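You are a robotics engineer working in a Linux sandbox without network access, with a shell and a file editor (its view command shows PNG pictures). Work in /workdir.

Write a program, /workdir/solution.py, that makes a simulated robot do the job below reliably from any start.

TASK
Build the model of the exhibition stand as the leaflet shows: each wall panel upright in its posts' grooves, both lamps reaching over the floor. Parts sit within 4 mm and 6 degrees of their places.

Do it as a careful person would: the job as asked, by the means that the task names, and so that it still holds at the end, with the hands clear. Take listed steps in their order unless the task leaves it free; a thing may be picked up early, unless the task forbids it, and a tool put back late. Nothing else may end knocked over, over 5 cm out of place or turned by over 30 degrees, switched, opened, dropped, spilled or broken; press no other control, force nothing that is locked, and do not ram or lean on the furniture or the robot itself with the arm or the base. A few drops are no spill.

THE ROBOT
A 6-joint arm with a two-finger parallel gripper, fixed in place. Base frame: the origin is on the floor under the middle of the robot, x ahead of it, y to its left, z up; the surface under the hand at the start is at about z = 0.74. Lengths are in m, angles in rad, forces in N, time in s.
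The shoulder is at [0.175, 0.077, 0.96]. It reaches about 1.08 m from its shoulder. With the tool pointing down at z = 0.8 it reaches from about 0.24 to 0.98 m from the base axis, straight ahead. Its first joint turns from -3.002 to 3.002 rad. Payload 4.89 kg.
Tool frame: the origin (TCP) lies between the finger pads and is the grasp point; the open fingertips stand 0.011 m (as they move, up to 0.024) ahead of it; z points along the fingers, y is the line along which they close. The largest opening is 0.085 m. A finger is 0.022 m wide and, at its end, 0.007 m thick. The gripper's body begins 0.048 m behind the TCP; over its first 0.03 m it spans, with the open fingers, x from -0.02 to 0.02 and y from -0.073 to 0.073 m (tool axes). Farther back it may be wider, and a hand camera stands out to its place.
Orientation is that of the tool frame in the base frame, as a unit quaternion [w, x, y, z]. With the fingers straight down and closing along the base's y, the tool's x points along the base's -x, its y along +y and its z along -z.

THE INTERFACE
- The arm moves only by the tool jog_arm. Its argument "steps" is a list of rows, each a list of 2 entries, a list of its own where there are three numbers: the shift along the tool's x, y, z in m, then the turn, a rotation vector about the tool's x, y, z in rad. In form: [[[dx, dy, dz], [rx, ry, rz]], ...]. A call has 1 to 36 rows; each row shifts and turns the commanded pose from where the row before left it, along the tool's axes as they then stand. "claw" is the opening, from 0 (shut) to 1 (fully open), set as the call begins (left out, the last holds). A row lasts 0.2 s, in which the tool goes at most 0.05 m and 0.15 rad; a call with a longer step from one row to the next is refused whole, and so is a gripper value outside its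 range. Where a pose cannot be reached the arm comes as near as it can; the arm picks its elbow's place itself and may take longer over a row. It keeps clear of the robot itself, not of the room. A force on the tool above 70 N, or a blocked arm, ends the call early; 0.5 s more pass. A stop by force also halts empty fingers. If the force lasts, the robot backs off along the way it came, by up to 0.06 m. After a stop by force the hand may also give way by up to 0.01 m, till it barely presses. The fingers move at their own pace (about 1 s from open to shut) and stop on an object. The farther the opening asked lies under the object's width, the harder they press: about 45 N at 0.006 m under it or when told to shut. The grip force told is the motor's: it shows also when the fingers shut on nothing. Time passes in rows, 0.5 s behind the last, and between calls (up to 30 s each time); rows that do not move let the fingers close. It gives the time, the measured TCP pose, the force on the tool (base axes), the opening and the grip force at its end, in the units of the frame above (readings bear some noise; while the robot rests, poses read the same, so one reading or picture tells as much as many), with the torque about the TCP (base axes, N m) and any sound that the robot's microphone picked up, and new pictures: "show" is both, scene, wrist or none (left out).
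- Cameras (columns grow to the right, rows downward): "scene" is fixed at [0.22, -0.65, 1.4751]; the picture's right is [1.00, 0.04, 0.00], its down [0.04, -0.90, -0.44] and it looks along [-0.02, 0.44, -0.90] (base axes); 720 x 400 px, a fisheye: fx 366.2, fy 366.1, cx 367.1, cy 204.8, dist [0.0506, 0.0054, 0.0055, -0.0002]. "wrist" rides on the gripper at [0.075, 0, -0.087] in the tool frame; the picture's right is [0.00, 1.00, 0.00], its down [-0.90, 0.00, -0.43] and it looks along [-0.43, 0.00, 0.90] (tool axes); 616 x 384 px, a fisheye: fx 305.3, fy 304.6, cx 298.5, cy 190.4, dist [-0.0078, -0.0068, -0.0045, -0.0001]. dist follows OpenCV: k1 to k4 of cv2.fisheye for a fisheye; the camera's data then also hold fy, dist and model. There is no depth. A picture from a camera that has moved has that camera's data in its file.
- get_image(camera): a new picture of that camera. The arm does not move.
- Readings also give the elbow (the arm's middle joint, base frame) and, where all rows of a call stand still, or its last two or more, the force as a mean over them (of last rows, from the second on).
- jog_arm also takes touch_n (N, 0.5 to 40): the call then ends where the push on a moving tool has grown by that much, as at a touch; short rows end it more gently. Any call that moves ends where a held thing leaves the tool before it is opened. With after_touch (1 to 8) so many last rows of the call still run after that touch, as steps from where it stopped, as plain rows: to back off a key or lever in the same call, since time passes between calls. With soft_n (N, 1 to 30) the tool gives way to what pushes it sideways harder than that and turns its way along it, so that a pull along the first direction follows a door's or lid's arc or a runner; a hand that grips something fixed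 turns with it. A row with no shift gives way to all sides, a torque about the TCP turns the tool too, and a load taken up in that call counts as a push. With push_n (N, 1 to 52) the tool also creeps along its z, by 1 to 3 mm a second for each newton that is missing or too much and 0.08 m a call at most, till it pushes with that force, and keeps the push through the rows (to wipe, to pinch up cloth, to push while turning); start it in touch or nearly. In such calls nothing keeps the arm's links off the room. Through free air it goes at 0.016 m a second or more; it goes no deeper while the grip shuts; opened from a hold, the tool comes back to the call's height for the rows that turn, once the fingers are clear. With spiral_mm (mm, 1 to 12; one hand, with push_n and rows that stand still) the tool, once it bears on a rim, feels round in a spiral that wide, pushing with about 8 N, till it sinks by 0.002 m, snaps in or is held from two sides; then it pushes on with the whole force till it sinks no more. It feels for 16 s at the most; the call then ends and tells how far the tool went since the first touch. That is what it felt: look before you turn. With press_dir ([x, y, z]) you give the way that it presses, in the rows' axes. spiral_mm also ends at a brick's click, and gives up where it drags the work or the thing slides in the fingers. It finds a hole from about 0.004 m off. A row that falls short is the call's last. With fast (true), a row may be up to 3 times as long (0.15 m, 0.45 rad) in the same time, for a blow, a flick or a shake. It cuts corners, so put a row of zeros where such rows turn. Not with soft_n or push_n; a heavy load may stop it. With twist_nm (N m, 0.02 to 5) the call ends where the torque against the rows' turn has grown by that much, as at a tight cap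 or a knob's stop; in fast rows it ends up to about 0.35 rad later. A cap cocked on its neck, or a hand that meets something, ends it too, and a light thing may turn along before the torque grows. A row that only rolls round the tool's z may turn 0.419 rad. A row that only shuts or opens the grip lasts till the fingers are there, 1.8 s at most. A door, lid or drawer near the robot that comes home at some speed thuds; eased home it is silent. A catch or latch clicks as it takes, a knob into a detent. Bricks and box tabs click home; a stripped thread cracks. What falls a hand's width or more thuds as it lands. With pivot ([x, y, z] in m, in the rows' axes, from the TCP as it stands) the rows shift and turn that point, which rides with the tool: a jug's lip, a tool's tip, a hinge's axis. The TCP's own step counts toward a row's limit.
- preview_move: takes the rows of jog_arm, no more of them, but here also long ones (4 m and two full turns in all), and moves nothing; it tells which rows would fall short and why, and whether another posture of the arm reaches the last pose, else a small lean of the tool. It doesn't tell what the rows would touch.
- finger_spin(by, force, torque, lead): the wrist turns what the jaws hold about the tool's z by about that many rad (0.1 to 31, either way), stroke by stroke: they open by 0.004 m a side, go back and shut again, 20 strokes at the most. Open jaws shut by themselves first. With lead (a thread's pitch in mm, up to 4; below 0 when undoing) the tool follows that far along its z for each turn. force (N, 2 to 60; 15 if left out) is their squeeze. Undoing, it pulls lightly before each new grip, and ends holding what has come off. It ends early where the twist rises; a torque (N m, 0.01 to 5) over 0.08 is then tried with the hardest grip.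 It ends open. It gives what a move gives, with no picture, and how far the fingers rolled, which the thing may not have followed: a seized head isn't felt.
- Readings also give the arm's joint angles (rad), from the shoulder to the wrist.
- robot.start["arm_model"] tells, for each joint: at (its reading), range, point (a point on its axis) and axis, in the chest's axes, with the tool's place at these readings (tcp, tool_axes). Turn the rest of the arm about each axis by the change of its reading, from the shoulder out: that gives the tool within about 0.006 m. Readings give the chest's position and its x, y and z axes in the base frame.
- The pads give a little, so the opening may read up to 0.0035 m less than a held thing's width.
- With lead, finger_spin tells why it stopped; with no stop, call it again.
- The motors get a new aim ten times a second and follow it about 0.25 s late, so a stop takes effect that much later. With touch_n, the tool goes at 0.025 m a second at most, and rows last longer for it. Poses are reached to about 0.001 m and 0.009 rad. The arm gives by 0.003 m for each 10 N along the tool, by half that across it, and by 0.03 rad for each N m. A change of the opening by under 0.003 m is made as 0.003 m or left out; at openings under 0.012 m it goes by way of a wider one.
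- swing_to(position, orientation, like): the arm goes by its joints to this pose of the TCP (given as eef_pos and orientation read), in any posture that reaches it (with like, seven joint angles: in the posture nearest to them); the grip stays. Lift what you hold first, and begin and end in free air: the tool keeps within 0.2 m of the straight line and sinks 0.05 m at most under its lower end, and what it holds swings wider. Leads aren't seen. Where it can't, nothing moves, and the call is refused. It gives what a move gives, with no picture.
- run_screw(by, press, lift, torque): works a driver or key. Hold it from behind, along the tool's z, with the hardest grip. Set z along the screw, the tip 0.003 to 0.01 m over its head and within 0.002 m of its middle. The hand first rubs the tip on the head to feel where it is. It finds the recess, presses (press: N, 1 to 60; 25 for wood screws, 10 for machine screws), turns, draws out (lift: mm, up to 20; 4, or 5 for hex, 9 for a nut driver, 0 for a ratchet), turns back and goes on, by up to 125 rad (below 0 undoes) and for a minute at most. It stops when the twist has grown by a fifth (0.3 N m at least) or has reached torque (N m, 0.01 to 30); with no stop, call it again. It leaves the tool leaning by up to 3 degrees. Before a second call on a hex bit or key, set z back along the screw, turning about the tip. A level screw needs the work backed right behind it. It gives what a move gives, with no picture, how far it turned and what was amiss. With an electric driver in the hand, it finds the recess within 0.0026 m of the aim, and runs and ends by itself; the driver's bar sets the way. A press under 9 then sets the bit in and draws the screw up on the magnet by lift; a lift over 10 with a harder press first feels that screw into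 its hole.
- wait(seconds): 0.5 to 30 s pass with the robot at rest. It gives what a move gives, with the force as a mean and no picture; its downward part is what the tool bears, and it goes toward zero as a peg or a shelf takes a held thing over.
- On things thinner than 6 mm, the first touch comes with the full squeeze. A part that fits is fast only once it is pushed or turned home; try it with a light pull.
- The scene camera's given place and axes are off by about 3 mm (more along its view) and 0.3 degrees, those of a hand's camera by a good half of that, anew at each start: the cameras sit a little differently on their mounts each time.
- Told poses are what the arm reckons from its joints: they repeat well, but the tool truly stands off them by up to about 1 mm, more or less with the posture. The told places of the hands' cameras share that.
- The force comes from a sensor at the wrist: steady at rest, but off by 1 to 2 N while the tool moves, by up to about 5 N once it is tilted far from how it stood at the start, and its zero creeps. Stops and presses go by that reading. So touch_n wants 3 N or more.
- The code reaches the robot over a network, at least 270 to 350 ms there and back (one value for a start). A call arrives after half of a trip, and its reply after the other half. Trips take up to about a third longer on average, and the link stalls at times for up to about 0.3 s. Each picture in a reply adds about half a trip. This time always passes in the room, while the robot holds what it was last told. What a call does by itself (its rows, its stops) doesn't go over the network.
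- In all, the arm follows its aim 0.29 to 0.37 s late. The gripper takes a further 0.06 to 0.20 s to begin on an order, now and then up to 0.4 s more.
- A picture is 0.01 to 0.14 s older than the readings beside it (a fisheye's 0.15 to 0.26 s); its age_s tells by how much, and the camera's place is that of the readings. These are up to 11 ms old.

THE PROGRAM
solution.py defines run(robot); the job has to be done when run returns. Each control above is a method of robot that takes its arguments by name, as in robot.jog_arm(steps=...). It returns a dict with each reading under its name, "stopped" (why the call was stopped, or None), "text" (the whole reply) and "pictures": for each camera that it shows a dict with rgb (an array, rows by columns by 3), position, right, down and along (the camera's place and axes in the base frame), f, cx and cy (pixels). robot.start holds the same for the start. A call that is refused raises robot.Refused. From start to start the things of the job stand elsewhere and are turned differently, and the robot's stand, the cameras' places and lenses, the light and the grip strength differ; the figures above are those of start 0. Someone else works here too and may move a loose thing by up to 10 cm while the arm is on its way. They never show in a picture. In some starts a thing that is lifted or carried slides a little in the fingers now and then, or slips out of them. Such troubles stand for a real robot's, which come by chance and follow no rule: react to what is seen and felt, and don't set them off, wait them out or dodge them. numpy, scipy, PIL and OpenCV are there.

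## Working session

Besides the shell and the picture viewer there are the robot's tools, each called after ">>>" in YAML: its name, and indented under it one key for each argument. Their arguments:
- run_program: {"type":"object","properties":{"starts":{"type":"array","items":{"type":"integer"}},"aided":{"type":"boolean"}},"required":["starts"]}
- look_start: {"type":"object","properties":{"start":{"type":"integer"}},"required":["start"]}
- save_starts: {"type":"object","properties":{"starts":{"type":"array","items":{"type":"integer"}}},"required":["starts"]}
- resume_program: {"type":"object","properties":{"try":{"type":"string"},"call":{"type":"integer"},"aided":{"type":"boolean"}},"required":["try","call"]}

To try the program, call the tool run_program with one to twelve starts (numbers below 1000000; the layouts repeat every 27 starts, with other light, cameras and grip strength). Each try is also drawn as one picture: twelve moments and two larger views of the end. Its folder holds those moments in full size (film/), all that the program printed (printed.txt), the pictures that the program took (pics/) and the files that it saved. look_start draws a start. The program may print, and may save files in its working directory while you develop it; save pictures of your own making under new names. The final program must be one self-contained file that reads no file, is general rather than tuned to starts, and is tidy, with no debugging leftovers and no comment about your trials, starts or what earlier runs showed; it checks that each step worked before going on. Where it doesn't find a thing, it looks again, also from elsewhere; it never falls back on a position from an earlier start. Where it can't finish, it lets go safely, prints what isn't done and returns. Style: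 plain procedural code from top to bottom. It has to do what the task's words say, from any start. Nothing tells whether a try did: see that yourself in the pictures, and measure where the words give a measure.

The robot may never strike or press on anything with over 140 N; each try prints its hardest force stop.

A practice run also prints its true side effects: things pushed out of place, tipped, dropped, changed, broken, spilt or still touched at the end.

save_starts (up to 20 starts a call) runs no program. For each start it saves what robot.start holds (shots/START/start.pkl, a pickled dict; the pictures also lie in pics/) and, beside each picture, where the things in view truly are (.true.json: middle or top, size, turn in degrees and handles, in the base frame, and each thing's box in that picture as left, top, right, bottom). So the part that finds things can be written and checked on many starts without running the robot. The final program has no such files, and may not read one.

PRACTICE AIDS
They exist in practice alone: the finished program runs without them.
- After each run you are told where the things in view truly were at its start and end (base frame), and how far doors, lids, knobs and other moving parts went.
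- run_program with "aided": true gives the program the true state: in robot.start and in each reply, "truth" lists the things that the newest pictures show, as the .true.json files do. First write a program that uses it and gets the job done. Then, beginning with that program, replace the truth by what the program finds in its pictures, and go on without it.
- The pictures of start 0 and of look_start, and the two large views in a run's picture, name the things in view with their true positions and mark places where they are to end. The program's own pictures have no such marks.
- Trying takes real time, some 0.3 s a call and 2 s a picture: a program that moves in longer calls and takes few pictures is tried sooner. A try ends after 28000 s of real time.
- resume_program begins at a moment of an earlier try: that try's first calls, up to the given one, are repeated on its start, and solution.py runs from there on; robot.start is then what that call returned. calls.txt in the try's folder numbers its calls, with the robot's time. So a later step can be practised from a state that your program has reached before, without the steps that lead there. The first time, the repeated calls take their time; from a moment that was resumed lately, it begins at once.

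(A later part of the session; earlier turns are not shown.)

```bash
cd /workdir/dev; cat src/47_* src/50_* src/60_* src/65_*
```

```text
# ---------------------------------------------------------------- the camera's true place on the hand

def calibrate(views, floor):
    """Fits the floor, the camera's mount and a small error of each tool pose to views of the floor.
    Sets the views' eyes right, and gives the floor's pose and the mount's correction."""
    spread = np.r_[[10 * MM] * 2, 2 * MM, [0.001] * 2, 0.05, [2.5 * MM] * 2, 4 * MM, [0.006] * 3,
                   np.tile([0.6 * MM] * 3 + [0.0008] * 3, len(views))]
    twists = np.zeros((2 + len(views), 6))
    first, eyes = floor, [view["eye"] for view in views]
    for reach in (8, 5, 3, 2, 1.5, 1.5):
        found = []
        for k, view in enumerate(views):
            edges = visible_edges(view, SHAPES["floor"], floor, [])
            points, leverage, offsets, strength = edge_offsets(view, edges, floor, reach)
            rows = np.zeros((len(edges), *twists.shape))
            rows[:, 0] = twist_rows(points, leverage, pose(floor[:3, 3]))
            rows[:, 1] = -twist_rows(points, leverage, view["eye"])
            rows[:, 2 + k] = -twist_rows(points, leverage, view["tool"])
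            found.append((rows.reshape(-1, twists.size), offsets, strength))
        step, _ = robust_step(*map(np.concatenate, zip(*found)), spread, twists.ravel(), reach)
        twists += step.reshape(-1, 6)
        floor = twisted(pose(first[:3, 3]), twists[0]) @ first
        correction = twisted(np.eye(4), twists[1])
        for view, eye, twist in zip(views, eyes, twists[2:]):
            view["eye"] = twisted(view["tool"], twist) @ eye @ correction
    return floor, correction


# ---------------------------------------------------------------- the arm's geometry

FULL_OPENING = 0.085


def arm_sizes(start):
    model = start["arm_model"]
    points = np.array(model["point"])[[0, 1, 3, 4, 5, 6]]
    across = np.array(model["axis"][1])
    flat = points - np.outer((points - points[0]) @ across, across)
    return {"foot": points[0] + np.round(start["chest position"], 3),
            "upper": np.linalg.norm(flat[2] - flat[1]), "fore": np.linalg.norm(flat[3] - flat[2]),
            "side": (points[4] - points[0]) @ across, "wrist": np.linalg.norm(flat[5] - flat[4] + (
                np.array(model["tool_axes"][2]) * ((flat[4] - flat[5]) @ model["tool_axes"][2]))),
            "hand": (np.array(model["tcp"]) - points[4]) @ model["tool_axes"][2],
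            "range": np.array(model["range"])[[0, 1, 3, 4, 5, 6]]}


def turns(axis, angles):
    return Rotation.from_rotvec(np.outer(angles, axis)).as_matrix()


def joints_for(arm, tools):
    """Joint angles (elbow up) for tool poses, and how much reach is left; below 0 there is none."""
    tools = np.reshape(tools, (-1, 4, 4))
    wrist = tools[:, :3, 3] - arm["hand"] * tools[:, :3, 2] - arm["foot"]
    radius = np.maximum(np.hypot(wrist[:, 0], wrist[:, 1]), arm["side"] + MM)
    swing = np.arctan2(wrist[:, 1], wrist[:, 0]) - np.arcsin(arm["side"] / radius)
    axes = turns(Z, -swing) @ tools[:, :3, :3]
    lean = np.arcsin(np.clip(-axes[:, 1, 2], -1, 1))
    pitch = np.arctan2(-axes[:, 0, 2], -axes[:, 2, 2])
    rest = turns(X, lean) @ turns(Y, -pitch) @ axes
    roll = np.arctan2(rest[:, 1, 0], -rest[:, 0, 0])
    out = np.sqrt(radius ** 2 - arm["side"] ** 2) - arm["wrist"] * np.cos(pitch)
    up = wrist[:, 2] + arm["wrist"] * np.sin(pitch)
    span, upper, fore = np.hypot(out, up), arm["upper"], arm["fore"]
    elbow = np.arccos(np.clip((span ** 2 - upper ** 2 - fore ** 2) / (2 * upper * fore), -1, 1))
    shoulder = np.arctan2(out, up) - np.arctan2(fore * np.sin(elbow), upper + fore * np.cos(elbow))
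    joints = np.c_[swing, shoulder, elbow, shoulder + elbow - pitch, lean + np.pi / 2, roll]
    inside = ((joints > arm["range"][:, 0] + 0.04) & (joints < arm["range"][:, 1] - 0.04)).all(1)
    usable = inside & (np.abs(lean) < 68 * DEG) & (elbow < 2.6)
    return joints, np.where(usable, upper + fore - span - 3 * MM, -1.0)


def arm_frames(arm, joints):
    """Poses of the upper arm, the forearm, the wrist and the tool at these joint angles."""
    joints = np.reshape(joints, (-1, 6))
    frames = np.tile(np.eye(4), (4, len(joints), 1, 1))
    plane = turns(Z, joints[:, 0])
    pitches = np.cumsum(joints[:, 1:4] * (1, 1, -1), axis=1)
    for k in range(3):
        frames[k, :, :3, :3] = plane @ turns(Y, pitches[:, k])
    frames[3, :, :3, :3] = (frames[2, :, :3, :3] @ turns(X, np.pi / 2 - joints[:, 4])
                            @ np.diag([-1.0, 1.0, -1.0]) @ turns(Z, joints[:, 5]))
    frames[0, :, :3, 3] = arm["foot"]
    frames[1, :, :3, 3] = frames[0, :, :3, 3] + arm["upper"] * frames[0, :, :3, 2]
    frames[2, :, :3, 3] = frames[1, :, :3, 3] + arm["fore"] * frames[1, :, :3, 2]
    frames[3, :, :3, 3] = (frames[2, :, :3, 3] + frames[2, :, :3, :3] @ (arm["wrist"], arm["side"], 0)
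                           + arm["hand"] * frames[3, :, :3, 2])
    return frames


def bounds(low, high, T=np.eye(4)):
    """A box as its middle's pose and its half sizes."""
    low, high = np.asarray(low, float), np.asarray(high, float)
    return T @ pose((low + high) / 2), (high - low) / 2


def fingertip_ahead(opening):
    """The fingers swing forward as they shut."""
    link = 0.05715
    return 0.011 + 0.93 * (np.sqrt(link ** 2 - (opening / 2 - 0.0049) ** 2) - 0.043)


def finger_limits(opening):
    """Boxes round the pads, the fingers and their links, in the tool frame."""
    half, tip = opening / 2, fingertip_ahead(opening)
    limits = []
    for side in (-1, 1):
        for x, inner, outer, back, front in ((0.011, 0, 0.008, 0.040, 0), (0.0115, 0.002, 0.016, 0.050, 0.013),
                                             (0.0195, 0.003, 0.034, 0.075, 0.036)):
            ys = sorted((side * (half + inner), side * (half + outer)))
            limits.append(((-x, ys[0], tip - back), (x, ys[1], tip - front)))
    return limits


@functools.lru_cache(maxsize=None)
def finger_solids(opening):
    """What of the hand hides things from its camera."""
    limits = finger_limits(opening) + [((-0.02, -0.075, -0.1), (0.02, 0.075, -0.056))]
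    return [box(*np.transpose([low, high]) / MM + (-0.5, 0.5)) for low, high in limits]


def body_boxes(opening):
    """The gripper's body, the camera, the housing opposite to it and the knuckles, in the tool frame."""
    return [bounds((-0.040, -0.045, -0.300), (0.040, 0.045, -0.075)),
            bounds((0.035, -0.023, -0.130), (0.100, 0.023, -0.078)),
            bounds((-0.058, -0.022, -0.120), (-0.035, 0.022, -0.081)),
            bounds((-0.020, -0.066 - opening / 10, -0.100), (0.020, 0.066 + opening / 10, -0.048))]


def hand_boxes(opening):
    return body_boxes(opening) + [bounds(low, high) for low, high in finger_limits(opening)]


LINK_BOXES = [(0, bounds((-0.055, 0.075, -0.06), (0.055, 0.20, 0.485))),
              (1, bounds((-0.045, -0.04, -0.06), (0.045, 0.055, 0.392))),
              (2, bounds((-0.04, -0.06, -0.04), (0.04, 0.175, 0.04))),
              (2, bounds((-0.06, 0.094, -0.04), (0.14, 0.174, 0.04)))]


def gaps(frames, halves, obstacles):
    """For each of many boxes, a lower bound of its distance from the obstacles, up to 0.05 m."""
    nearest = np.full(len(frames), 0.05)
    others = np.array([T for T, _ in obstacles])
    other_halves = np.array([half for _, half in obstacles])
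    local = np.einsum("mji,nmj->nmi", others[:, :3, :3], frames[:, None, :3, 3] - others[None, :, :3, 3])
    rough = np.linalg.norm(np.maximum(np.abs(local) - other_halves, 0), axis=2)
    n, m = np.nonzero(rough - np.linalg.norm(halves, axis=1)[:, None] < 0.05)
    A, B = frames[n, :3, :3].transpose(0, 2, 1), others[m, :3, :3].transpose(0, 2, 1)
    crossed = np.cross(A[:, :, None], B[:, None, :]).reshape(-1, 9, 3)
    lengths = np.linalg.norm(crossed, axis=2, keepdims=True)
    axes = np.concatenate([A, B, np.where(lengths > 1e-3, crossed / (lengths + 1e-12), A[:, :1])], axis=1)
    spread = (np.abs(axes @ A.transpose(0, 2, 1)) @ halves[n, :, None]
              + np.abs(axes @ B.transpose(0, 2, 1)) @ other_halves[m, :, None])
    offset = np.abs(axes @ (frames[n, :3, 3] - others[m, :3, 3])[:, :, None])
    np.minimum.at(nearest, n, (offset - spread).max(axis=(1, 2)))
    return nearest


def clearance(arm, joints, tool_boxes, obstacles):
    """The room left between the obstacles and the arm with its tool's boxes, at each set of joint angles."""
    frames = arm_frames(arm, joints)
    boxes = LINK_BOXES + [(3, b) for b in tool_boxes]
    placed = np.concatenate([frames[link] @ T for link, (T, _) in boxes])
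    halves = np.repeat([half for _, (_, half) in boxes], frames.shape[1], axis=0)
    return gaps(placed, halves, obstacles).reshape(len(boxes), -1).min(0)


def upright_tool(place, heading, tilt=0.0):
    """Fingers down, with the camera looking along the heading; a tilt turns the fingers that way too."""
    return flat_pose(*place, heading) @ turn(Y * (np.pi - tilt))


# ---------------------------------------------------------------- moving

class Trouble(Exception):
    """A step that did not work out."""


def take_reply(job, reply):
    job.reply = reply
    w, x, y, z = reply["orientation"]
    job.tool = pose(reply["eef_pos"], Rotation.from_quat([x, y, z, w]).as_matrix())
    job.width = reply["grip_width"]


def has_hold(job):
    return job.width > job.grasp.width / 2


def jog(job, poses, **options):
    """Runs through the poses, one row each, and keeps track of where the arm is aimed."""
    for first in range(0, len(poses), 36):
        stations = [job.aim] + list(poses[first:first + 36])
        steps = [inverse(A) @ B for A, B in zip(stations, stations[1:])]
        rows = [[step[:3, 3].round(7).tolist(), turn_vector(step).round(7).tolist()] for step in steps]
        now = {key: value for key, value in options.items() if key != "show" or first + 36 >= len(poses)}
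        take_reply(job, job.robot.jog_arm(steps=rows, **now))
        job.aim = stations[-1]
        distance, angle = apart(job.tool, job.aim)
        arrived = not job.reply["stopped"] and distance < 8 * MM and angle < 0.06
        if not arrived:
            fine = [between(A, B, share) for A, B in zip(stations, stations[1:]) for share in np.linspace(0, 1, 26)]
            job.aim = min(fine, key=lambda T: np.dot(apart(T, job.tool), (1, 0.05)))
        if job.held and not has_hold(job):
            raise Trouble(f"the {job.held.kind} slipped out of the fingers")
        if not arrived:
            return False
    return True


def settle_aim(job):
    """In free air the arm stands within a millimetre and half a degree of its aim."""
    shift = job.tool[:3, 3] - job.aim[:3, 3]
    twist = turn_vector(job.tool @ inverse(job.aim))
    job.aim = pose(job.aim[:3, 3] + shift - np.clip(shift, -0.9 * MM, 0.9 * MM),
                   turn(twist - np.clip(twist, -0.007, 0.007))[:3, :3] @ job.aim[:3, :3])


def line(A, B, step=0.04):
    distance, angle = apart(A, B)
    count = int(max(distance / step, angle / (3.3 * step))) + 1
    return [between(A, B, (k + 1) / count) for k in range(count)]


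def arc(arm, A, B, step=0.04):
    """Poses from A to B, evenly in the joints."""
    ends = joints_for(arm, [A, B])[0]
    count = 1
    while True:
        poses = arm_frames(arm, np.linspace(*ends, count + 1))[3]
        sizes = np.array([apart(P, Q) for P, Q in zip(poses, poses[1:])]) / (step, 3.3 * step)
        if sizes.max() <= 1.1:
            return list(poses[1:-1]) + [B]
        count = int(count * sizes.max()) + 1


def glide(job, poses, **options):
    """A move through free air, which has to arrive."""
    arrived = jog(job, poses, **options)
    settle_aim(job)
    if not arrived:
        raise Trouble("the arm did not arrive: " + (job.reply["stopped"] or "it fell short"))


def snap(job, poses=(), **options):
    """Takes a picture with the wrist camera, after a move if one is given."""
    last = poses[-1] if len(poses) else job.aim
    glide(job, list(poses) + [last] * 4, show="wrist", **options)
    picture = job.reply["pictures"]["wrist"]
    return {"rgb": picture["rgb"], "tool": job.tool, "eye": job.tool @ job.mount, "opening": job.width,
            "focal": np.array([picture["f"], picture["fy"]]), "centre": np.array([picture["cx"], picture["cy"]]),
            "lens": np.r_[picture["dist"][::-1], 1.0], "gain": job.gain}


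def polar(job, radius, bearing, z):
    return np.r_[job.arm["foot"][:2] + radius * np.array([np.cos(bearing), np.sin(bearing)]), z]


def bearing_of(job, point):
    """The distance and the direction of a point from the arm's first axis."""
    x, y = point[:2] - job.arm["foot"][:2]
    return np.hypot(x, y), np.arctan2(y, x)


def begin(robot):
    job = SimpleNamespace(robot=robot, arm=arm_sizes(robot.start), gain=np.ones(3), level=0.74, things=[],
                          held=None, floor=None, bench=None, floor_drawn=False, bad_grasps=[],
                          chance=np.random.default_rng(0))
    take_reply(job, robot.start)
    job.tool[:3, :3] = Rotation.from_matrix(np.transpose(robot.start["arm_model"]["tool_axes"])).as_matrix()
    job.aim = job.tool
    job.mount = inverse(job.tool) @ camera_pose(robot.start["pictures"]["wrist"])
    return job


# ---------------------------------------------------------------- what stands where

@dataclass(eq=False)
class Thing:
    kind: str
    pose: np.ndarray
    seat: np.ndarray = None
    doubtful: bool = False


def outline_boxes(kind, T):
    """Boxes round a thing of this kind and pose."""
    form = SHAPES[kind]
    if kind == "leaflet":
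        _, depth, height = np.ptp(form["solids"][0]["corners"], axis=0)
        slanted = T @ turn(X * np.arctan2(height, depth))
        return [bounds((-0.215, 0, -0.05), (0.215, np.hypot(depth, height) + 0.01, 0.006), slanted)]
    if kind in ("lamp", "beam"):
        return [bounds(body["corners"].min(0), body["corners"].max(0), T) for body in form["solids"]]
    return [bounds(form["low"], form["high"], T)]


def scenery(job, *without):
    """The things that can hide something from the camera."""
    return [(SHAPES[thing.kind]["solids"], job.tool @ job.hold if thing is job.held else thing.pose)
            for thing in job.things if thing not in without]


def obstacles_but(job, *without):
    bench = bounds((-3, -3, job.level - 0.5), (3, 3, job.level))
    return [bench] + [b for thing in job.things if thing not in without for b in outline_boxes(thing.kind, thing.pose)]


def laden_boxes(opening, kind=None, hold=None):
    return hand_boxes(opening) + (outline_boxes(kind, hold) if kind else [])


def settle_parts(job):
    """What is built on the floor goes with it."""
    for thing in job.things:
        if thing.seat is not None:
            thing.pose = job.floor.pose @ thing.seat


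def set_floor(job, T):
    job.floor.pose = flat_pose(T[0, 3], T[1, 3], job.level, yaw_of(T))
    settle_parts(job)


def spare(job, kind):
    return [thing for thing in job.things if thing.kind == kind and thing.seat is None]


def open_tasks(job):
    """The empty seats in the leaflet's order.  Within one of its steps the far ones come first."""
    def nearness(task):
        return -bearing_of(job, (job.floor.pose @ task[1])[:3, 3])[0] if job.floor else 0

    taken = [thing.seat[:3, 3] for thing in job.things if thing.seat is not None]
    return [(kind, place) for step in STEPS for kind, place in sorted(step, key=nearness)
            if not any(np.allclose(place[:3, 3], spot) for spot in taken)]
```

```bash
cd /workdir/dev; cat src/70_* src/75_*
```

```text
# ---------------------------------------------------------------- ways through the room

def room(job, poses, boxes, obstacles):
    """The clearance at each of the tool's poses; below 0 also where it is out of reach."""
    joints, reach = joints_for(job.arm, poses)
    return np.where(reach > 0, clearance(job.arm, joints, boxes, obstacles), -1.0)


def joint_span(first, second):
    """About how far the hand goes between two sets of joint angles."""
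    return np.linalg.norm((second - first) * (0.8, 0.8, 0.5, 0.35, 0.35, 0.15), axis=-1)


def lifts(job, T, boxes, obstacles):
    """T and poses straight above it to which the way is free."""
    column = [moved(T, Z * height) for height in np.arange(0, 0.255, 0.01)]
    joints, reach = joints_for(job.arm, column)
    free = clearance(job.arm, joints, boxes, obstacles)
    top = np.logical_and.accumulate(((free >= min(free[0] - MM, 4 * MM)) & (reach > 0))[1:]).sum()
    return [column[k] for k in (0, 4, 8, 13, 19) if k < top] + [column[top]]


def clear_test(job, ends, boxes, obstacles, margin):
    """A test for joint moves: they keep the margin, or gain it on leaving an end that has less."""
    at_ends = clearance(job.arm, ends, boxes, obstacles)

    def is_clear(first, second):
        joints = np.linspace(first, second, int(joint_span(first, second) / 0.01) + 2)
        wanted = np.min([free - MM + 0.08 * joint_span(end, joints) for end, free in zip(ends, at_ends)], axis=0)
        return (clearance(job.arm, joints, boxes, obstacles) >= np.clip(wanted, 2.5 * MM, margin)).all()

    return is_clear


def detour(job, ends, is_clear):
    """Grows trees of clear joint moves from both ends till they meet; gives the corners between, or None."""
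    chance = np.random.default_rng(0)
    trees = [[[ends[0]]], [[ends[1]]]]
    for k in range(300):
        grown, other = trees[k % 2], trees[1 - k % 2]
        wish = ends[0] + np.clip(chance.uniform(-0.5, 1.5), 0, 1) * (ends[1] - ends[0])
        wish = wish + chance.normal((0, -0.25, 0.15, 0, 0, 0), (0.15, 0.2, 0.3, 0.35, 0.2, 0.4))
        path = min(grown, key=lambda path: joint_span(path[-1], wish))
        new = path[-1] + (wish - path[-1]) * min(chance.uniform(0.04, 0.3) / joint_span(path[-1], wish), 1)
        joints, reach = joints_for(job.arm, arm_frames(job.arm, new)[3])
        if reach[0] > 0 and np.allclose(joints[0], new, atol=0.01) and is_clear(path[-1], new):
            grown.append(path + [new])
            meeting = min(other, key=lambda path: joint_span(path[-1], new))
            if is_clear(new, meeting[-1]):
                corners = (path + [new] + meeting[::-1])[::1 - 2 * (k % 2)]
                for j in range(len(corners) - 2, 0, -1):
                    if is_clear(corners[j - 1], corners[j + 1]):
                        del corners[j]
                return list(arm_frames(job.arm, corners)[3][1:-1])
    return None


def route(job, A, B, boxes, obstacles):
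    """The corners of a clear way: straight up from A, by the joints, and straight down to B.  Or None."""
    def cost(pair):
        lowest = [min((T @ frame)[2, 3] - np.abs((T @ frame)[2, :3]) @ half for frame, half in boxes) for T in pair]
        too_low = np.maximum(job.level + 0.205 - np.array(lowest), 0).sum()
        return pair[0][2, 3] + pair[1][2, 3] + too_low * min(30 * apart(A, B)[0], 4)

    if joints_for(job.arm, B)[1][0] <= 0:
        return None
    ups, downs = lifts(job, A, boxes, obstacles), lifts(job, B, boxes, obstacles)
    for up, down in sorted(itertools.product(ups, downs), key=cost):
        ends = joints_for(job.arm, [up, down])[0]
        if clear_test(job, ends, boxes, obstacles, 20 * MM)(*ends):
            return [A, up, down, B]
    ends = joints_for(job.arm, [ups[-1], downs[-1]])[0]
    for margin in (20 * MM, 8 * MM):
        corners = detour(job, ends, clear_test(job, ends, boxes, obstacles, margin))
        if corners is not None:
            return [A, ups[-1], *corners, downs[-1], B]
    return None


def way_to(job, goal, opening=None):
    """The rows of a clear way from here to the goal, with a rest at each corner."""
    if job.held:
        boxes = laden_boxes(job.width, job.held.kind, job.hold)
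    else:
        boxes = hand_boxes(job.width) + hand_boxes(opening or job.width)[3:]
    corners = route(job, job.aim, goal, boxes, obstacles_but(job, job.held))
    if corners is None:
        raise Trouble("there is no clear way")
    rows = []
    for k, (A, B) in enumerate(zip(corners, corners[1:])):
        if max(apart(A, B)) > 1e-6:
            upright = k in (0, len(corners) - 2)
            rows += (line(A, B, 0.03) if upright else arc(job.arm, A, B, 0.04 if len(corners) == 4 else 0.025))
            rows += [B] * 2
    return rows[:-2]


def robot_allows(job, poses):
    """Whether the robot's own body leaves room for the arm on the way through these poses."""
    stations = [job.aim] + poses
    steps = [inverse(A) @ B for A, B in zip(stations, stations[1:])]
    rows = [[step[:3, 3].tolist(), turn_vector(step).tolist()] for step in steps]
    try:
        return "robot's body" not in job.robot.preview_move(steps=rows)["text"]
    except job.robot.Refused:
        return True


# ---------------------------------------------------------------- looking round

PANELS = [kind for kind in PARTS if kind.endswith("panel")]
SURE, FAINT = 0.55, 0.33
LOOSE = ["beam", "counter", "tower", "table", "plinth", "lamp", "lamp"]


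def look_from(job, goals, count=99):
    """Pictures from the first of these poses to which there is a way."""
    views = []
    for goal in goals:
        if len(views) < count:
            try:
                views.append(snap(job, way_to(job, goal, FULL_OPENING), **({} if job.held else {"claw": 1})))
            except Trouble:
                continue
    return views


def look_at(job, point, distance, count):
    """Pictures of a point from several sides."""
    goals = []
    for side, tilt in ((0, 0.1), (1.2, 0.1), (-1.2, 0.1), (0, 0.55), (0.6, 0.55), (-0.6, 0.55), (0, -0.3), (0, 0.9)):
        T = upright_tool((0, 0, 0), bearing_of(job, point)[1] + side, tilt)
        T = moved(T, point - carry(T @ job.mount, Z * distance))
        if room(job, [T], hand_boxes(FULL_OPENING), obstacles_but(job))[0] > 20 * MM:
            goals.append(T)
    return look_from(job, goals, count)


def look_over_bench(job, turned=0.0):
    """Two rows of pictures across the bench, on both sides of the floor."""
    radius, bearing = bearing_of(job, job.floor.pose[:3, 3])
    far = np.clip(radius + 0.07, 0.62, 0.79)
    stations = [(radius - 0.17, bearing + side / radius, 1.15) for side in (-0.33, 0, 0.33)]
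    stations += [(far, bearing + side / far, 1.09) for side in (0.44, 0.22, 0, -0.22, -0.44)]
    return look_from(job, [upright_tool(polar(job, r, b, z), b + turned) for r, b, z in stations])


def best_in(job, views, kind, centre, radius, without=(), rest=np.eye(4)):
    """The rating and the pose of the best match for a kind of thing on the bench round a centre."""
    if not views:
        return 0, None
    quarters = {"lamp": (0, 1, 2, 3), "floor": (0, 2), "leaflet": (0, 2), "panel rack": (0, 1), "counter": (0, 1)}
    return search(views, SHAPES[kind], rest, np.r_[centre[:2], job.level], radius, scenery(job, *without),
                  quarters.get(kind, (0,)) if rest[2, 2] > 0.9 else (0, 1, 2, 3))


def best_anyhow(job, views, kind, centre, radius, without):
    """Like best_in, but a part may also lie on its side, on the floor, or aslant."""
    best = best_in(job, views, kind, centre, radius, without)
    if best[0] < GOOD and kind in PARTS:
        rests = rests_of(kind)
        for rest in rests[1:] + [moved(rest, Z * FLOOR_TOP * MM) for rest in rests] + leans_of(kind):
            best = best_of([best, best_in(job, views, kind, centre, radius, without, rest)])
    return best


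def find_floor(job):
    """Looks ahead and to both sides till the floor shows."""
    bearing = bearing_of(job, job.tool[:3, 3])[1]
    glide(job, line(job.aim, moved(job.aim, Z * max(1.15 - job.aim[2, 3], 0))), claw=1)
    for side, radius in itertools.product((0, 0.7, -0.7, 1.4, -1.4, 2.1, -2.1), (0.5, 0.62)):
        for view in look_from(job, [upright_tool(polar(job, radius, bearing + side, 1.2), bearing + side, 0.1)]):
            view["gain"] = bench_gain(view["rgb"])
            rating, T = best_in(job, [view], "floor", carry(view["eye"], Z * 0.55), 0.6)
            if rating > 0.55:
                job.floor = Thing("floor", T)
                job.things.append(job.floor)
                return
    raise Trouble("the floor is not to be seen")


def calibration_views(job):
    """Close pictures of the floor with the hand turned and tilted in several ways."""
    middle = job.floor.pose[:3, 3] * (1, 1, 0) + Z * (job.level + 0.23)
    goals = []
    for side, tilt, back in ((0, 0, 0.05), (0, 0.45, 0.12), (1.57, 0, 0.04), (1.57, -0.5, -0.12),
                             (-1.57, 0, 0.04), (-1.57, -0.5, -0.12), (2.7, 0, 0.04)):
        heading = bearing_of(job, middle)[1] + side
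        goals.append(upright_tool(middle - back * turn(Z * heading)[:3, 0], heading, tilt))
    return look_from(job, goals)


def confirm(job, thing, views, *without):
    """Fits a thing where it is believed to be; gives the share of its edges that agree, and its pose.
    A panel leans to either side in its rack, so it is fitted from several leans."""
    form, others, T = SHAPES[thing.kind], scenery(job, thing, *without), thing.pose
    if thing.kind in PANELS and thing.seat is None:
        slot = flat_pose(*carry(T, Z * 0.012), yaw_of(T))
        found = [fit(views, form, slot @ turn(X * lean * DEG) @ pose(-Z * 0.012), (2, 1, 1, 1, 0.3, 1), others, slot,
                     (6, 3, 1.5)) for lean in range(-4, 5)]
        T, agreement, _ = max(found, key=lambda f: f[1] * np.sqrt(colour_match(views, form, f[0], others) + 0.02))
    else:
        lean = 0.1 if thing.seat is None and thing.kind in LOOSE and T[2, 2] > 0.999 else 0.7
        T, agreement, _ = fit(views, form, T, (3, 3, 1, lean, lean, 6), others, None, (10, 6, 3, 1.5))
    return agreement, T


def note_posts(job, views):
    """Notes the posts' rack with the posts in its holes; gives how well they show."""
    rating, rack = best_in(job, views, "filled post rack", job.floor.pose[:3, 3], 0.65)
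    if not rating:
        return 0
    posts = [Thing("post", rack @ seat(x, y, 4)) for x, y in POST_RACK_HOLES]
    job.things += [Thing("post rack", rack), *posts]
    return np.mean([confirm(job, post, views)[0] for post in posts])


def note_panels(job, views):
    """Notes the panels' rack with the panels in the slots where their colours show; gives how well they show."""
    rating, rack = best_in(job, views, "panel rack", job.floor.pose[:3, 3], 0.65)
    if not rating:
        return 0
    panels = [Thing("white panel", rack @ seat(0, y, 4)) for y in PANEL_RACK_SLOTS]
    job.things += [Thing("panel rack", rack), *panels]
    match = {(panel, kind): colour_match(views, SHAPES[kind], panel.pose, scenery(job, panel))
             for panel in panels for kind in PANELS}
    order = max(itertools.permutations(PANELS), key=lambda kinds: sum(match[pair] for pair in zip(panels, kinds)))
    for panel, kind in zip(panels, order):
        panel.kind = kind
    agreements = []
    for panel in panels:
        agreement, panel.pose = confirm(job, panel, views)
        agreements.append(agreement)
    return np.mean(agreements)


def note(job, views, kind, least):
    """Adds a thing of this kind to what is known, if the views show one well enough."""
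    known = list(job.things)
    if kind.endswith("rack"):
        shown = (note_posts if kind == "post rack" else note_panels)(job, views) > least + 0.2
    else:
        rating, T = best_in(job, views, kind, job.floor.pose[:3, 3], 0.65)
        job.things.append(Thing(kind, T))
        shown = rating > least + 0.12 * (kind == "leaflet")
    if not shown:
        job.things = known
    return shown


def map_bench(job, views):
    """Notes where the bench is: where the views show a colour as warm as round the floor, or a thing stands."""
    grid = square_grid(job.floor.pose[:3, 3], 4 * MM, 160)
    total, count = 0, 1e-6
    for view in views:
        pixels, distance = project(view, grid), np.linalg.norm(grid - view["eye"][:3, 3], axis=-1)
        shown = sample(depth_map(view, scenery(job)), pixels / 2, cv2.INTER_NEAREST) > distance
        total, count = total + shown[..., None] * sample(view["rgb"], pixels) * job.gain, count + shown
    light, red, blue = np.moveaxis(tones(total / count[..., None]), -1, 0)
    near = (np.linalg.norm(grid - job.floor.pose[:3, 3], axis=-1) < 0.22) & (count > 0.5)
    bench = (red - blue > np.median((red - blue)[near]) - 0.07) & (light > np.median(light[near]) - 0.3)
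    for thing in job.things:
        footprint = (carry(thing.pose, SHAPES[thing.kind]["corners"]) - grid[0, 0])[:, :2] / (4 * MM)
        bench = cv2.fillConvexPoly(np.uint8(bench), cv2.convexHull(np.int32(footprint.round())), 1)
    bench = cv2.erode(np.uint8(binary_fill_holes(cv2.medianBlur(bench, 7))), np.ones((7, 7)), borderValue=0)
    job.bench = SimpleNamespace(mask=bench, corner=grid[0, 0], spots=grid[::3, ::3][bench[::3, ::3] > 0])


def on_bench(job, kind, poses):
    """For each pose, whether such a thing would stand wholly on the bench."""
    corners = np.array([carry(T, SHAPES[kind]["corners"]) for T in poses])
    return sample(job.bench.mask, (corners - job.bench.corner)[..., :2] / (4 * MM), cv2.INTER_NEAREST).all(1)


def missing(job):
    kinds = ["leaflet", "post rack", "panel rack"] + LOOSE
    for thing in job.things:
        if thing.kind in kinds:
            kinds.remove(thing.kind)
    return kinds


def note_missing(job, views):
    """Searches the views for all that has not been found yet, then further views taken with the hand turned."""
    for turned, least in ((0, 0.33), (1.2, 0.29), (-1.2, 0.24)):
        more = look_over_bench(job, turned) if turned and missing(job) else []
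        for kind in missing(job):
            note(job, views + more, kind, least)


def survey(job):
    """Finds the floor, sets the camera's mount right on it, and notes all else on the bench."""
    find_floor(job)
    views = look_over_bench(job)
    if not views:
        raise Trouble("the arm does not get over the bench")
    job.gain = np.median([bench_gain(view["rgb"]) for view in views], axis=0)
    for view in views:
        view["gain"] = job.gain
    rating, T = best_in(job, views, "floor", job.floor.pose[:3, 3], 0.15, [job.floor])
    if rating > 0.4:
        set_floor(job, T)
    floor, correction = calibrate(views + calibration_views(job), job.floor.pose)
    job.mount, job.level = job.mount @ correction, floor[2, 3]
    set_floor(job, floor)
    note_missing(job, views)
    map_bench(job, views)


def sits_at(part, T):
    """Whether a pose that was seen bears out the part's seat."""
    corners = SHAPES[part.kind]["corners"]
    raised = (carry(T, corners) - carry(part.pose, corners))[:, 2]
    return np.abs(raised).max() < 4 * MM and np.linalg.norm((T - part.pose)[:2, 3]) < 3.5 * MM


def find_again(job, thing):
    """Looks for a thing from several sides: at its place, near that place, then all over the bench."""
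    thing.doubtful = True
    gone = [thing] + [part for part in job.things if thing is job.floor and part.seat is not None]
    middle = carry(thing.pose, middle_of(SHAPES[thing.kind]))
    views = look_at(job, middle, 0.35, 3)
    agreement, T = confirm(job, thing, views, *gone) if views else (0, None)
    if agreement < SURE:
        rating, found = best_anyhow(job, views, thing.kind, middle, 0.2, gone)
        if max(rating, agreement) < FAINT:
            views = look_over_bench(job, job.chance.uniform(-1, 1))
            rating, found = best_anyhow(job, views, thing.kind, job.floor.pose[:3, 3], 0.65, gone)
        if max(rating, agreement) < FAINT:
            raise Trouble(f"the {thing.kind} is not to be seen")
        if rating > max(0.85 * agreement, FAINT):
            T = found
    if thing.seat is not None and not sits_at(thing, T):
        thing.seat = None
    thing.pose, thing.doubtful = T, False
    set_floor(job, job.floor.pose)
```

```bash
cd /workdir/dev; cat src/80_* src/85_*
```

```text
# ---------------------------------------------------------------- choosing a grasp

BACK_OFF = 0.05
HOVER = 0.009
CAMERA_PLACE = (0.075, 0, -0.087)
TILTS = (0, 5, 10, 15, 20, 25, 30, 37, 45, 52, 60, -5, -10, -15, -22, -30, -45)


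@functools.lru_cache(maxsize=None)
def grasps_of(kind):
    """Ways to hold a part, as tool poses in the part's frame, the handiest first.
    Jaws that come askew turn a small part square as they shut, or else span it by its corners."""
    how, found = PARTS[kind], []
    headings = max(how.turns, 4)
    for k, tilt, (rank, (x, z, bite)) in itertools.product(range(headings), TILTS, enumerate(how.grips)):
        if how.widths[k % 2] is None or (k % 2 and x):
            continue
        width = how.widths[k % 2] * MM
        tool = upright_tool((x * MM, 0, z * MM), 2 * np.pi * k / headings, tilt * DEG)
        tool = tool @ pose(Z * (bite * MM - fingertip_ahead(width)))
        frames, halves = map(np.array, zip(*(hand_boxes if kind == "lamp" else body_boxes)(width + 8 * MM)))
        if gaps(tool @ frames, halves, outline_boxes(kind, np.eye(4))).min() < (1.5 if kind == "lamp" else 4) * MM:
            continue
        aside, _, ahead = carry(inverse(tool), -Z * 0.02) - CAMERA_PLACE
        blind = (abs(carry(tool, CAMERA_PLACE)[0]) < how.end) + 2 * (aside > 0.15 * ahead)
        penalty = (tilt / 25 if tilt >= 0 else 0.5 - tilt / 15) + 0.25 * rank + 2.5 * blind
        penalty += (width > 0.06) + 3 * (bite < 6)
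        for gap, skew, extra in ((9, 0, 0), (4, 0, 0.8), (4, 20, 4), (4, -20, 4)):
            span = width * (1 + abs(skew) / 72)
            if skew == 0 or (kind in ("tower", "plinth", "lamp") and bite > 6):
                found.append(SimpleNamespace(tool=tool, taking=turn(Z * skew * DEG) @ tool, width=width, span=span,
                                             opening=min(span + 2 * gap * MM, FULL_OPENING), penalty=penalty + extra))
    return sorted(found, key=lambda grasp: grasp.penalty)


def strain(job, poses, boxes, obstacles):
    """Nothing where the poses leave room and reach to spare, and infinite where they leave none."""
    joints, reach = joints_for(job.arm, poses)
    gap = clearance(job.arm, joints, boxes, obstacles).min() if reach.min() > 0 else -1
    if gap < 1.5 * MM or np.ptp(joints[:, 5]) > 1:
        return np.inf
    return 3 * max(1 - gap / (7 * MM), 0) + np.interp(reach.min(), (0, 0.01, 0.04), (3.5, 1.5, 0))


def backed_off(tool, distance=BACK_OFF):
    return tool @ pose(-Z * distance)


def depth_in_rack(job, T):
    """How deep a part with this pose stands in a rack."""
    for rack in job.things:
        form = SHAPES[rack.kind]
        if rack.kind.endswith("rack") and inside(form["solids"], (inverse(rack.pose) @ T)[None, :3, 3]):
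            return job.level + form["high"][2] - T[2, 3]
    return 0


def way_out(job, part):
    """The shift that takes a part out of its seat or rack, or off the bench."""
    over_floor = (np.abs(carry(inverse(job.floor.pose), part.pose[:3, 3])) < SHAPES["floor"]["high"])[:2].all()
    depth = PARTS[part.kind].depth if over_floor else depth_in_rack(job, part.pose)
    return part.pose[:3, 2] * (depth + 0.01) if part.pose[2, 2] > 0.98 else Z * 0.02


def hand_strain(job, grasp, tool, shift, obstacles):
    """The strain of coming to this tool pose with the hand open, and of leaving by the shift with it shut."""
    coming = [backed_off(tool, d) for d in np.linspace(0, BACK_OFF, 4)]
    leaving = [moved(tool, shift * share) for share in np.linspace(0, 1, 4)]
    first = strain(job, leaving, hand_boxes(grasp.width), obstacles)
    return first if first == np.inf else max(first, strain(job, coming, hand_boxes(grasp.opening), obstacles))


def ranked_plans(job, parts, goal, depth):
    """Plans to bring one of the parts to the goal, which lies so deep, from the easiest on.
    A grasp that is askew serves only to stand a part on the bench."""
    kind, waiting = parts[0].kind, []
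    count = PARTS[kind].turns
    spins = [turn(Z * 2 * np.pi * k / count) for k in range(count)]
    around = {part: (obstacles_but(job, part), way_out(job, part)) for part in parts}
    at_goal, strains = obstacles_but(job, *parts), {}
    for grasp in (grasp for grasp in grasps_of(kind) if depth == 0 or grasp.span == grasp.width):
        while waiting and waiting[0].cost <= grasp.penalty + 0.3:
            yield waiting.pop(0)
        for part, (obstacles, shift) in around.items():
            taking = hand_strain(job, grasp, part.pose @ grasp.taking, shift, obstacles)
            taking += 2 * sum(np.less(apart(part.pose @ grasp.taking, T), (0.04, 0.3)).all() for T in job.bad_grasps)
            for spin in spins if taking < np.inf else []:
                tool = goal @ spin @ grasp.tool
                key = (tool.round(5) + 0.0).tobytes(), grasp.opening
                if key not in strains:
                    strains[key] = hand_strain(job, grasp, tool, Z * (depth + HOVER), at_goal)
                rolls = joints_for(job.arm, [part.pose @ grasp.taking, tool])[0][:, 5]
                cost = grasp.penalty + taking + strains[key] + 0.1 * np.abs(rolls).sum()
                if cost < np.inf:
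                    waiting.append(SimpleNamespace(part=part, grasp=grasp, spin=spin, cost=cost))
        waiting.sort(key=lambda plan: plan.cost)
    yield from waiting


def choose_plan(job, parts, goal, depth):
    """The easiest plan for which there is a clear way, or None."""
    for plan in itertools.islice(ranked_plans(job, parts, goal, depth), 25):
        part, grasp = plan.part, plan.grasp
        take = part.pose @ grasp.taking
        over = moved(goal @ plan.spin @ grasp.tool, Z * (depth + HOVER))
        boxes = laden_boxes(grasp.width, part.kind, inverse(grasp.tool))
        if (route(job, job.aim, backed_off(take), hand_boxes(grasp.opening), obstacles_but(job))
                and route(job, moved(take, way_out(job, part)), over, boxes, obstacles_but(job, part))
                and robot_allows(job, arc(job.arm, job.aim, backed_off(take), 0.15) + [take])):
            return plan
    return None


# ---------------------------------------------------------------- taking a part

def claw_for(opening):
    return float(np.clip(opening / FULL_OPENING, 0, 1))


def feel(job, goal, force, step, **options):
    """Goes straight to the goal and stops at a touch.  Tells whether it arrived."""
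    return jog(job, line(job.aim, goal, step), touch_n=force, **options)


def approach(job, part, grasp):
    """Brings the open fingers before the part and makes sure that it is still there.
    One picture tells little of a post's distance, so that is left as its rack gives it."""
    for least in (SURE, 0.35):
        view = snap(job, way_to(job, backed_off(part.pose @ grasp.taking), grasp.opening), claw=claw_for(grasp.opening))
        agreement, T = confirm(job, part, [view])
        if part.kind == "post" and depth_in_rack(job, part.pose):
            T = moved(part.pose, job.tool[:3, 1] * ((T - part.pose)[:3, 3] @ job.tool[:3, 1]))
        if agreement > least:
            part.pose = T
            return
        was, middle = part.pose, middle_of(SHAPES[part.kind])
        find_again(job, part)
        if np.abs(carry(was, middle) - carry(part.pose, middle)).max() > 3 * MM:
            break
        part.pose = was
    raise Trouble(f"the {part.kind} was not where it had been")


def take(job, plan):
    """Grasps the plan's part and lifts it out."""
    part, grasp = plan.part, plan.grasp
    approach(job, part, grasp)
    target = part.pose @ grasp.taking
    job.bad_grasps.append(target)
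    glide(job, line(job.aim, backed_off(target, BACK_OFF - 0.005)))
    part.doubtful = True
    if not feel(job, target, 5, 4 * MM):
        glide(job, line(job.aim, backed_off(target), 0.01))
        raise Trouble(f"the fingers met something on their way to the {part.kind}")
    settle_aim(job)
    jog(job, [job.aim], claw=0)
    play = min(2.5 * MM, grasp.width / 2)
    if not grasp.width - play < job.width < grasp.span + play:
        jog(job, [job.aim], claw=claw_for(grasp.opening))
        glide(job, line(job.aim, backed_off(target), 0.01))
        raise Trouble(f"the fingers did not get the {part.kind}")
    offset = inverse(target) @ job.tool
    job.held, job.grasp, part.doubtful = part, grasp, False
    tool = grasp.taking if job.width > (grasp.width + grasp.span) / 2 else grasp.tool
    job.hold = job.first_hold = inverse(tool @ pose(offset[:3, 3] * (1, 0, 1)) @ turn(turn_vector(offset) * Y))
    glide(job, line(job.aim, moved(job.aim, way_out(job, part)), 0.008))


# ---------------------------------------------------------------- measuring a held part and its seat

def likely_slides(view, form, T, pinch, others, swing, farthest):
    """Poses that a held shape may have come to by sliding, mostly downwards, and turning between the pads.
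    Each has its merit: how many of the shape's edges it lays on edges of the picture."""
    points, leverage, _, _ = edge_offsets(view, visible_edges(view, form, T, others), T, 1)
    telling = 1 - (unit(leverage) @ pinch[:3, 1]) ** 2
    chosen = np.argsort(-telling * np.random.default_rng(0).uniform(0.5, 1, len(points)))[:60]
    across = unit(project(view, points[chosen] + 1e-5 * unit(leverage[chosen])) - project(view, points[chosen]))
    down, angles = unit(-pinch[2, :3] * (1, 0, 1)), np.arange(-12, 12.1, 0.4)
    turned = np.array([carry(turn(Y * angle * DEG) @ inverse(pinch), points[chosen]) for angle in angles])
    found = []
    for band in np.arange(-4.8, farthest, 2.4):
        drop, side = np.transpose(list(itertools.product(band + np.array([-0.8, 0, 0.8]), np.arange(-4.8, 4.9, 0.8))))
        shifts = (np.outer(drop, down) + np.outer(side, np.cross(Y, down))) * MM
        pixels = project(view, carry(pinch, turned[:, None] + shifts[:, None]))
        slope = sum(sample(image, pixels) * across[:, k, None] for k, image in enumerate(slopes(view)))
        merit = np.minimum(np.linalg.norm(slope, axis=-1) / 10, 1) @ unit(telling[chosen] + 0.1) ** 2
        merit -= 0.01 / swing * abs(angles[:, None]) + 0.04 * abs(side) + np.interp(drop, (-6, 0, 4, 40), (0.2, 0, 0.085, 0.14))
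        j, k = np.unravel_index(merit.argmax(), merit.shape)
        found.append((merit[j, k], twisted(pinch, np.r_[shifts[k], Y * angles[j] * DEG]) @ T))
    return sorted(found, key=lambda pair: -pair[0])[:6]


def measure_hold(job, view, former, farthest):
    """Measures how the held part sits between the fingers, if it may have slid so many mm from a former hold.
    Long parts swing there more readily than others."""
    form, pinch = SHAPES[job.held.kind], job.tool @ pose(Z * (fingertip_ahead(job.width) - 0.008))
    others, swing = scenery(job, job.held), 0.7 if PARTS[job.held.kind].end else 0.25
    T = fit([view], form, job.tool @ former, (0.3, 0.6, 0.3, 0.2, 0.1, 0.2), others, pinch)[0]
    fits = [(merit, *fit([view], form, slid, (1, 0.3, 1, 0.1, swing, 0.1), others, pinch, (2.5, 1.5, 1.5)))
            for merit, slid in likely_slides(view, form, T, pinch, others, swing, farthest)]
    _, T, agreement, _ = max(fits, key=lambda found: found[0] + found[2] / 2)
    job.hold = inverse(job.tool) @ T
    return agreement


def measure_floor(job, view, place):
    """Sets the floor's pose right for the neighbourhood of a seat; False if the picture does not bear it out."""
    set_floor(job, job.floor.pose)
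    fits = [fit([view], SHAPES["floor"], job.floor.pose, (2, 2, 1, 0.1, 0.1, 0.5), scenery(job, job.floor),
                pose((job.floor.pose @ place)[:3, 3]), reaches) for reaches in ((2.5, 1.5, 1.5), (8, 4, 2.5, 1.5))]
    floor, agreement, _ = max(fits, key=lambda found: found[1])
    if agreement > 0.5:
        job.floor.pose = floor
        settle_parts(job)
    return agreement > 0.5


def measure_seat(job, view, kind, place):
    """Where a seat lies in this picture, going by the tops of the posts that are to bear the part."""
    goal, top = job.floor.pose @ place, SHAPES["post"]["high"] * Z
    shifts = []
    for post in job.things:
        if post.kind == "post" and post.seat is not None and place[2, 3] > (FLOOR_TOP - 1) * MM:
            along, across, _ = np.abs((inverse(place) @ post.seat)[:3, 3])
            if along < SHAPES[kind]["high"][0] + 8 * MM and across < 8 * MM:
                T = fit([view], SHAPES["post"], post.pose, (0.6, 0.6, 0.3, 0.2, 0.2, 1), scenery(job, post),
                        post.pose @ pose(top), (2.5, 1.5))[0]
                shifts.append(carry(T, top) - carry(post.pose, top))
    return moved(goal, np.mean(shifts or [Z], axis=0) * (1, 1, 0))


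# ---------------------------------------------------------------- putting a part in

def steer(job, wanted):
    """Brings the held part's underside to the wanted pose.  The arm moves by whole millimetres and
    half degrees, so a slight lean has to make up the fractions."""
    leans = list(itertools.product((0, -1, 1), (0, -1, 1), [0])) if PARTS[job.held.kind].end == 0 else [(0, 0, 0)]
    glide(job, line(job.aim, wanted @ inverse(job.hold), 0.008))
    expected = job.tool
    for _ in range(3):
        part = job.tool @ job.hold
        twist = turn_vector(wanted @ inverse(part)) / (0.5 * DEG)
        options = []
        for lean in leans:
            step = turned_about(job.tool[:3, 3], (twist.round() + lean) * 0.5 * DEG)
            miss = (wanted - step @ part)[:3, 3] / MM
            options.append((np.linalg.norm((miss - miss.round())[:2]) + 0.06 * np.abs(lean).sum(),
                            moved(step, miss.round() * MM)))
        left, step = min(options, key=lambda pair: pair[0])
        if np.linalg.norm((wanted - part)[:2, 3]) / MM < max(left + 0.15, 0.3) and abs(twist[2]) < 0.7:
            break
        aim = step @ between(expected, job.tool, 0.5) @ inverse(expected) @ job.aim
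        expected = step @ job.tool
        jog(job, [aim])


def height_over(job, goal):
    """How far the held part's underside lies over the goal, at its lowest and at its highest."""
    corners = SHAPES[job.held.kind]["corners"]
    wanted = carry(goal, corners)[:, 2]
    heights = (carry(job.tool @ job.hold, corners)[:, 2] - wanted)[wanted < wanted.min() + 2 * MM]
    return heights.min(), heights.max()


def poke(job, goal, depth):
    """Lowers the held part straight down; True if it comes to sit at the goal.  A panel that catches on
    a post turns between the fingers before that can be felt, so its entry is checked in a picture."""
    def lower_to(height, force, step):
        return feel(job, moved(job.aim, Z * (height - height_over(job, goal)[1])), force, step)

    if depth > 0.015 and not lower_to(depth - 4 * MM, 4, MM):
        return False
    if job.held.kind in PANELS:
        measure_hold(job, snap(job), job.hold, 3)
        if height_over(job, goal)[1] > depth - 2 * MM:
            return False
    if depth > 0.015:
        lower_to(4 * MM, 7, 3 * MM)
    lower_to(-0.02, 5 if depth < 0.008 else 8, MM)
    if job.held.kind == "post" and 2.5 * MM < height_over(job, goal)[1] < depth - 4 * MM:
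        lower_to(-6 * MM, 18, MM)
    return np.mean(height_over(job, goal)) < np.clip(depth / 4, 2.5 * MM, 5 * MM)


def comes_free(job, rise, unloaded):
    """Draws the held part up bit by bit; False as soon as it sticks."""
    for T in line(job.aim, moved(job.aim, Z * rise), 2 * MM):
        jog(job, [T])
        if job.reply["contact_force"][2] < unloaded - 4.5:
            return False
    return True


def try_to_seat(job, goal, depth, attempt):
    """One try at the goal, aimed a little differently each time.  After a miss the part is lifted clear again,
    unless it has wedged in its seat: then it is pushed on, and slides home once it is let go."""
    dither = np.r_[job.chance.normal(0, min(0.12 * attempt, 0.7) * MM, 2), 0]
    if not feel(job, moved(goal, Z * (depth + HOVER)) @ inverse(job.hold), 5, 4 * MM):
        glide(job, [moved(job.aim, Z * HOVER)])
        return False
    steer(job, moved(goal, Z * (depth + 3 * MM) + dither))
    start, unloaded = job.aim[2, 3], job.reply["contact_force"][2]
    if poke(job, goal, depth):
        return True
    entered = height_over(job, goal)[1] < depth - 4 * MM
    if entered and not (depth > 0.015 and comes_free(job, start - job.aim[2, 3], unloaded)):
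        feel(job, moved(job.aim, -Z * (height_over(job, goal)[1] + 6 * MM)), 25, MM)
        return True
    rise = max(start - job.aim[2, 3], depth - height_over(job, goal)[0]) + HOVER + 0.02 * PARTS[job.held.kind].end
    glide(job, line(job.aim, moved(job.aim, Z * rise), 0.008))
    return False


def sighting_pose(job, goal, depth):
    """A tool pose just over the goal, and if there is room, so far aside that the part leaves it in view."""
    over = moved(goal, Z * depth) @ inverse(job.hold)
    boxes, obstacles = laden_boxes(job.width, job.held.kind, job.hold), obstacles_but(job, job.held)
    aside = job.chance.choice((-1, 1)) * job.chance.uniform(0.015, 0.02) * (depth > 0.008)
    for side, height in ((aside, 0.02), (-aside, 0.02), (aside, HOVER), (-aside, HOVER), (0, 0.02), (0, HOVER)):
        T = moved(over, Z * height + side * over[:3, 1])
        if room(job, [T, moved(over, Z * height)], boxes, obstacles).min() > 4 * MM:
            break
    return T


def hover(job, goal, depth):
    """Brings the held part close over the goal, measures its hold there and gives the picture.
    A part that has slid hangs lower, so the last of the way is felt."""
    sight = sighting_pose(job, goal, depth)
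    if apart(job.aim, sight)[0] > 0.05:
        above = lifts(job, sight, laden_boxes(job.width, job.held.kind, job.hold), obstacles_but(job, job.held))
        glide(job, way_to(job, above[min(1, len(above) - 1)]))
    view = snap(job, [] if feel(job, sight, 5, 4 * MM) else [moved(job.aim, Z * 0.012)])
    measure_hold(job, view, job.first_hold, 45)
    return view


def put_in(job, place):
    """Carries the held part to its seat and works it in."""
    kind, depth = job.held.kind, PARTS[job.held.kind].depth
    for attempt in range(14):
        view = hover(job, job.floor.pose @ place, depth)
        if not measure_floor(job, view, place):
            find_again(job, job.floor)
        elif try_to_seat(job, measure_seat(job, view, kind, place), depth, attempt):
            return
    raise Trouble(f"the {kind} does not go in")


def let_go(job):
    """Opens the fingers a little and draws them off the part; gives a picture of it."""
    job.held.doubtful, job.held = True, None
    jog(job, [job.aim], claw=claw_for(job.grasp.opening))
    return snap(job, line(job.aim, backed_off(job.aim), 0.01))


def set_down(job, goal):
    """Stands the held part on the bench, or back in its rack, and lets go."""
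    part, depth = job.held, depth_in_rack(job, goal)
    for attempt in range(20 if depth else 2):
        hover(job, goal, depth)
        if try_to_seat(job, goal, depth, attempt):
            break
    else:
        feel(job, moved(job.aim, -Z * 0.05), 4, 2 * MM)
    part.pose, part.seat = goal, None
    agreement, T = confirm(job, part, [let_go(job)])
    if agreement > SURE:
        part.pose, part.doubtful = T, False


def build_in(job, plan, place):
    """Takes a part, puts it on its seat and checks it.  It stays doubtful unless the picture shows it there;
    the beam always does, for the picture shows only one of its ends."""
    part = plan.part
    take(job, plan)
    put_in(job, place @ plan.spin)
    job.bad_grasps.pop()
    part.seat = place @ plan.spin
    settle_parts(job)
    view = let_go(job)
    measure_floor(job, view, part.seat)
    agreement, T = confirm(job, part, [view])
    part.doubtful = agreement < SURE or not sits_at(part, T) or part.kind == "beam"


def free_hand(job):
    """After a failed step: a part that is still held goes back to where it came from.
    One that has slipped out is looked for first under the hand: where it came from, on a seat or on the bench."""
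    part, here = job.held, job.tool @ job.hold
    if has_hold(job):
        set_down(job, part.pose)
        return
    if np.linalg.norm((here - part.pose)[:2, 3]) > 5 * MM:
        part.pose = flat_pose(*here[:2, 3], job.level, yaw_of(here))
    for kind, place in open_tasks(job):
        if kind == part.kind and np.linalg.norm((job.floor.pose @ place - here)[:2, 3]) < 5 * MM:
            part.seat = place
    settle_parts(job)
    let_go(job)
```

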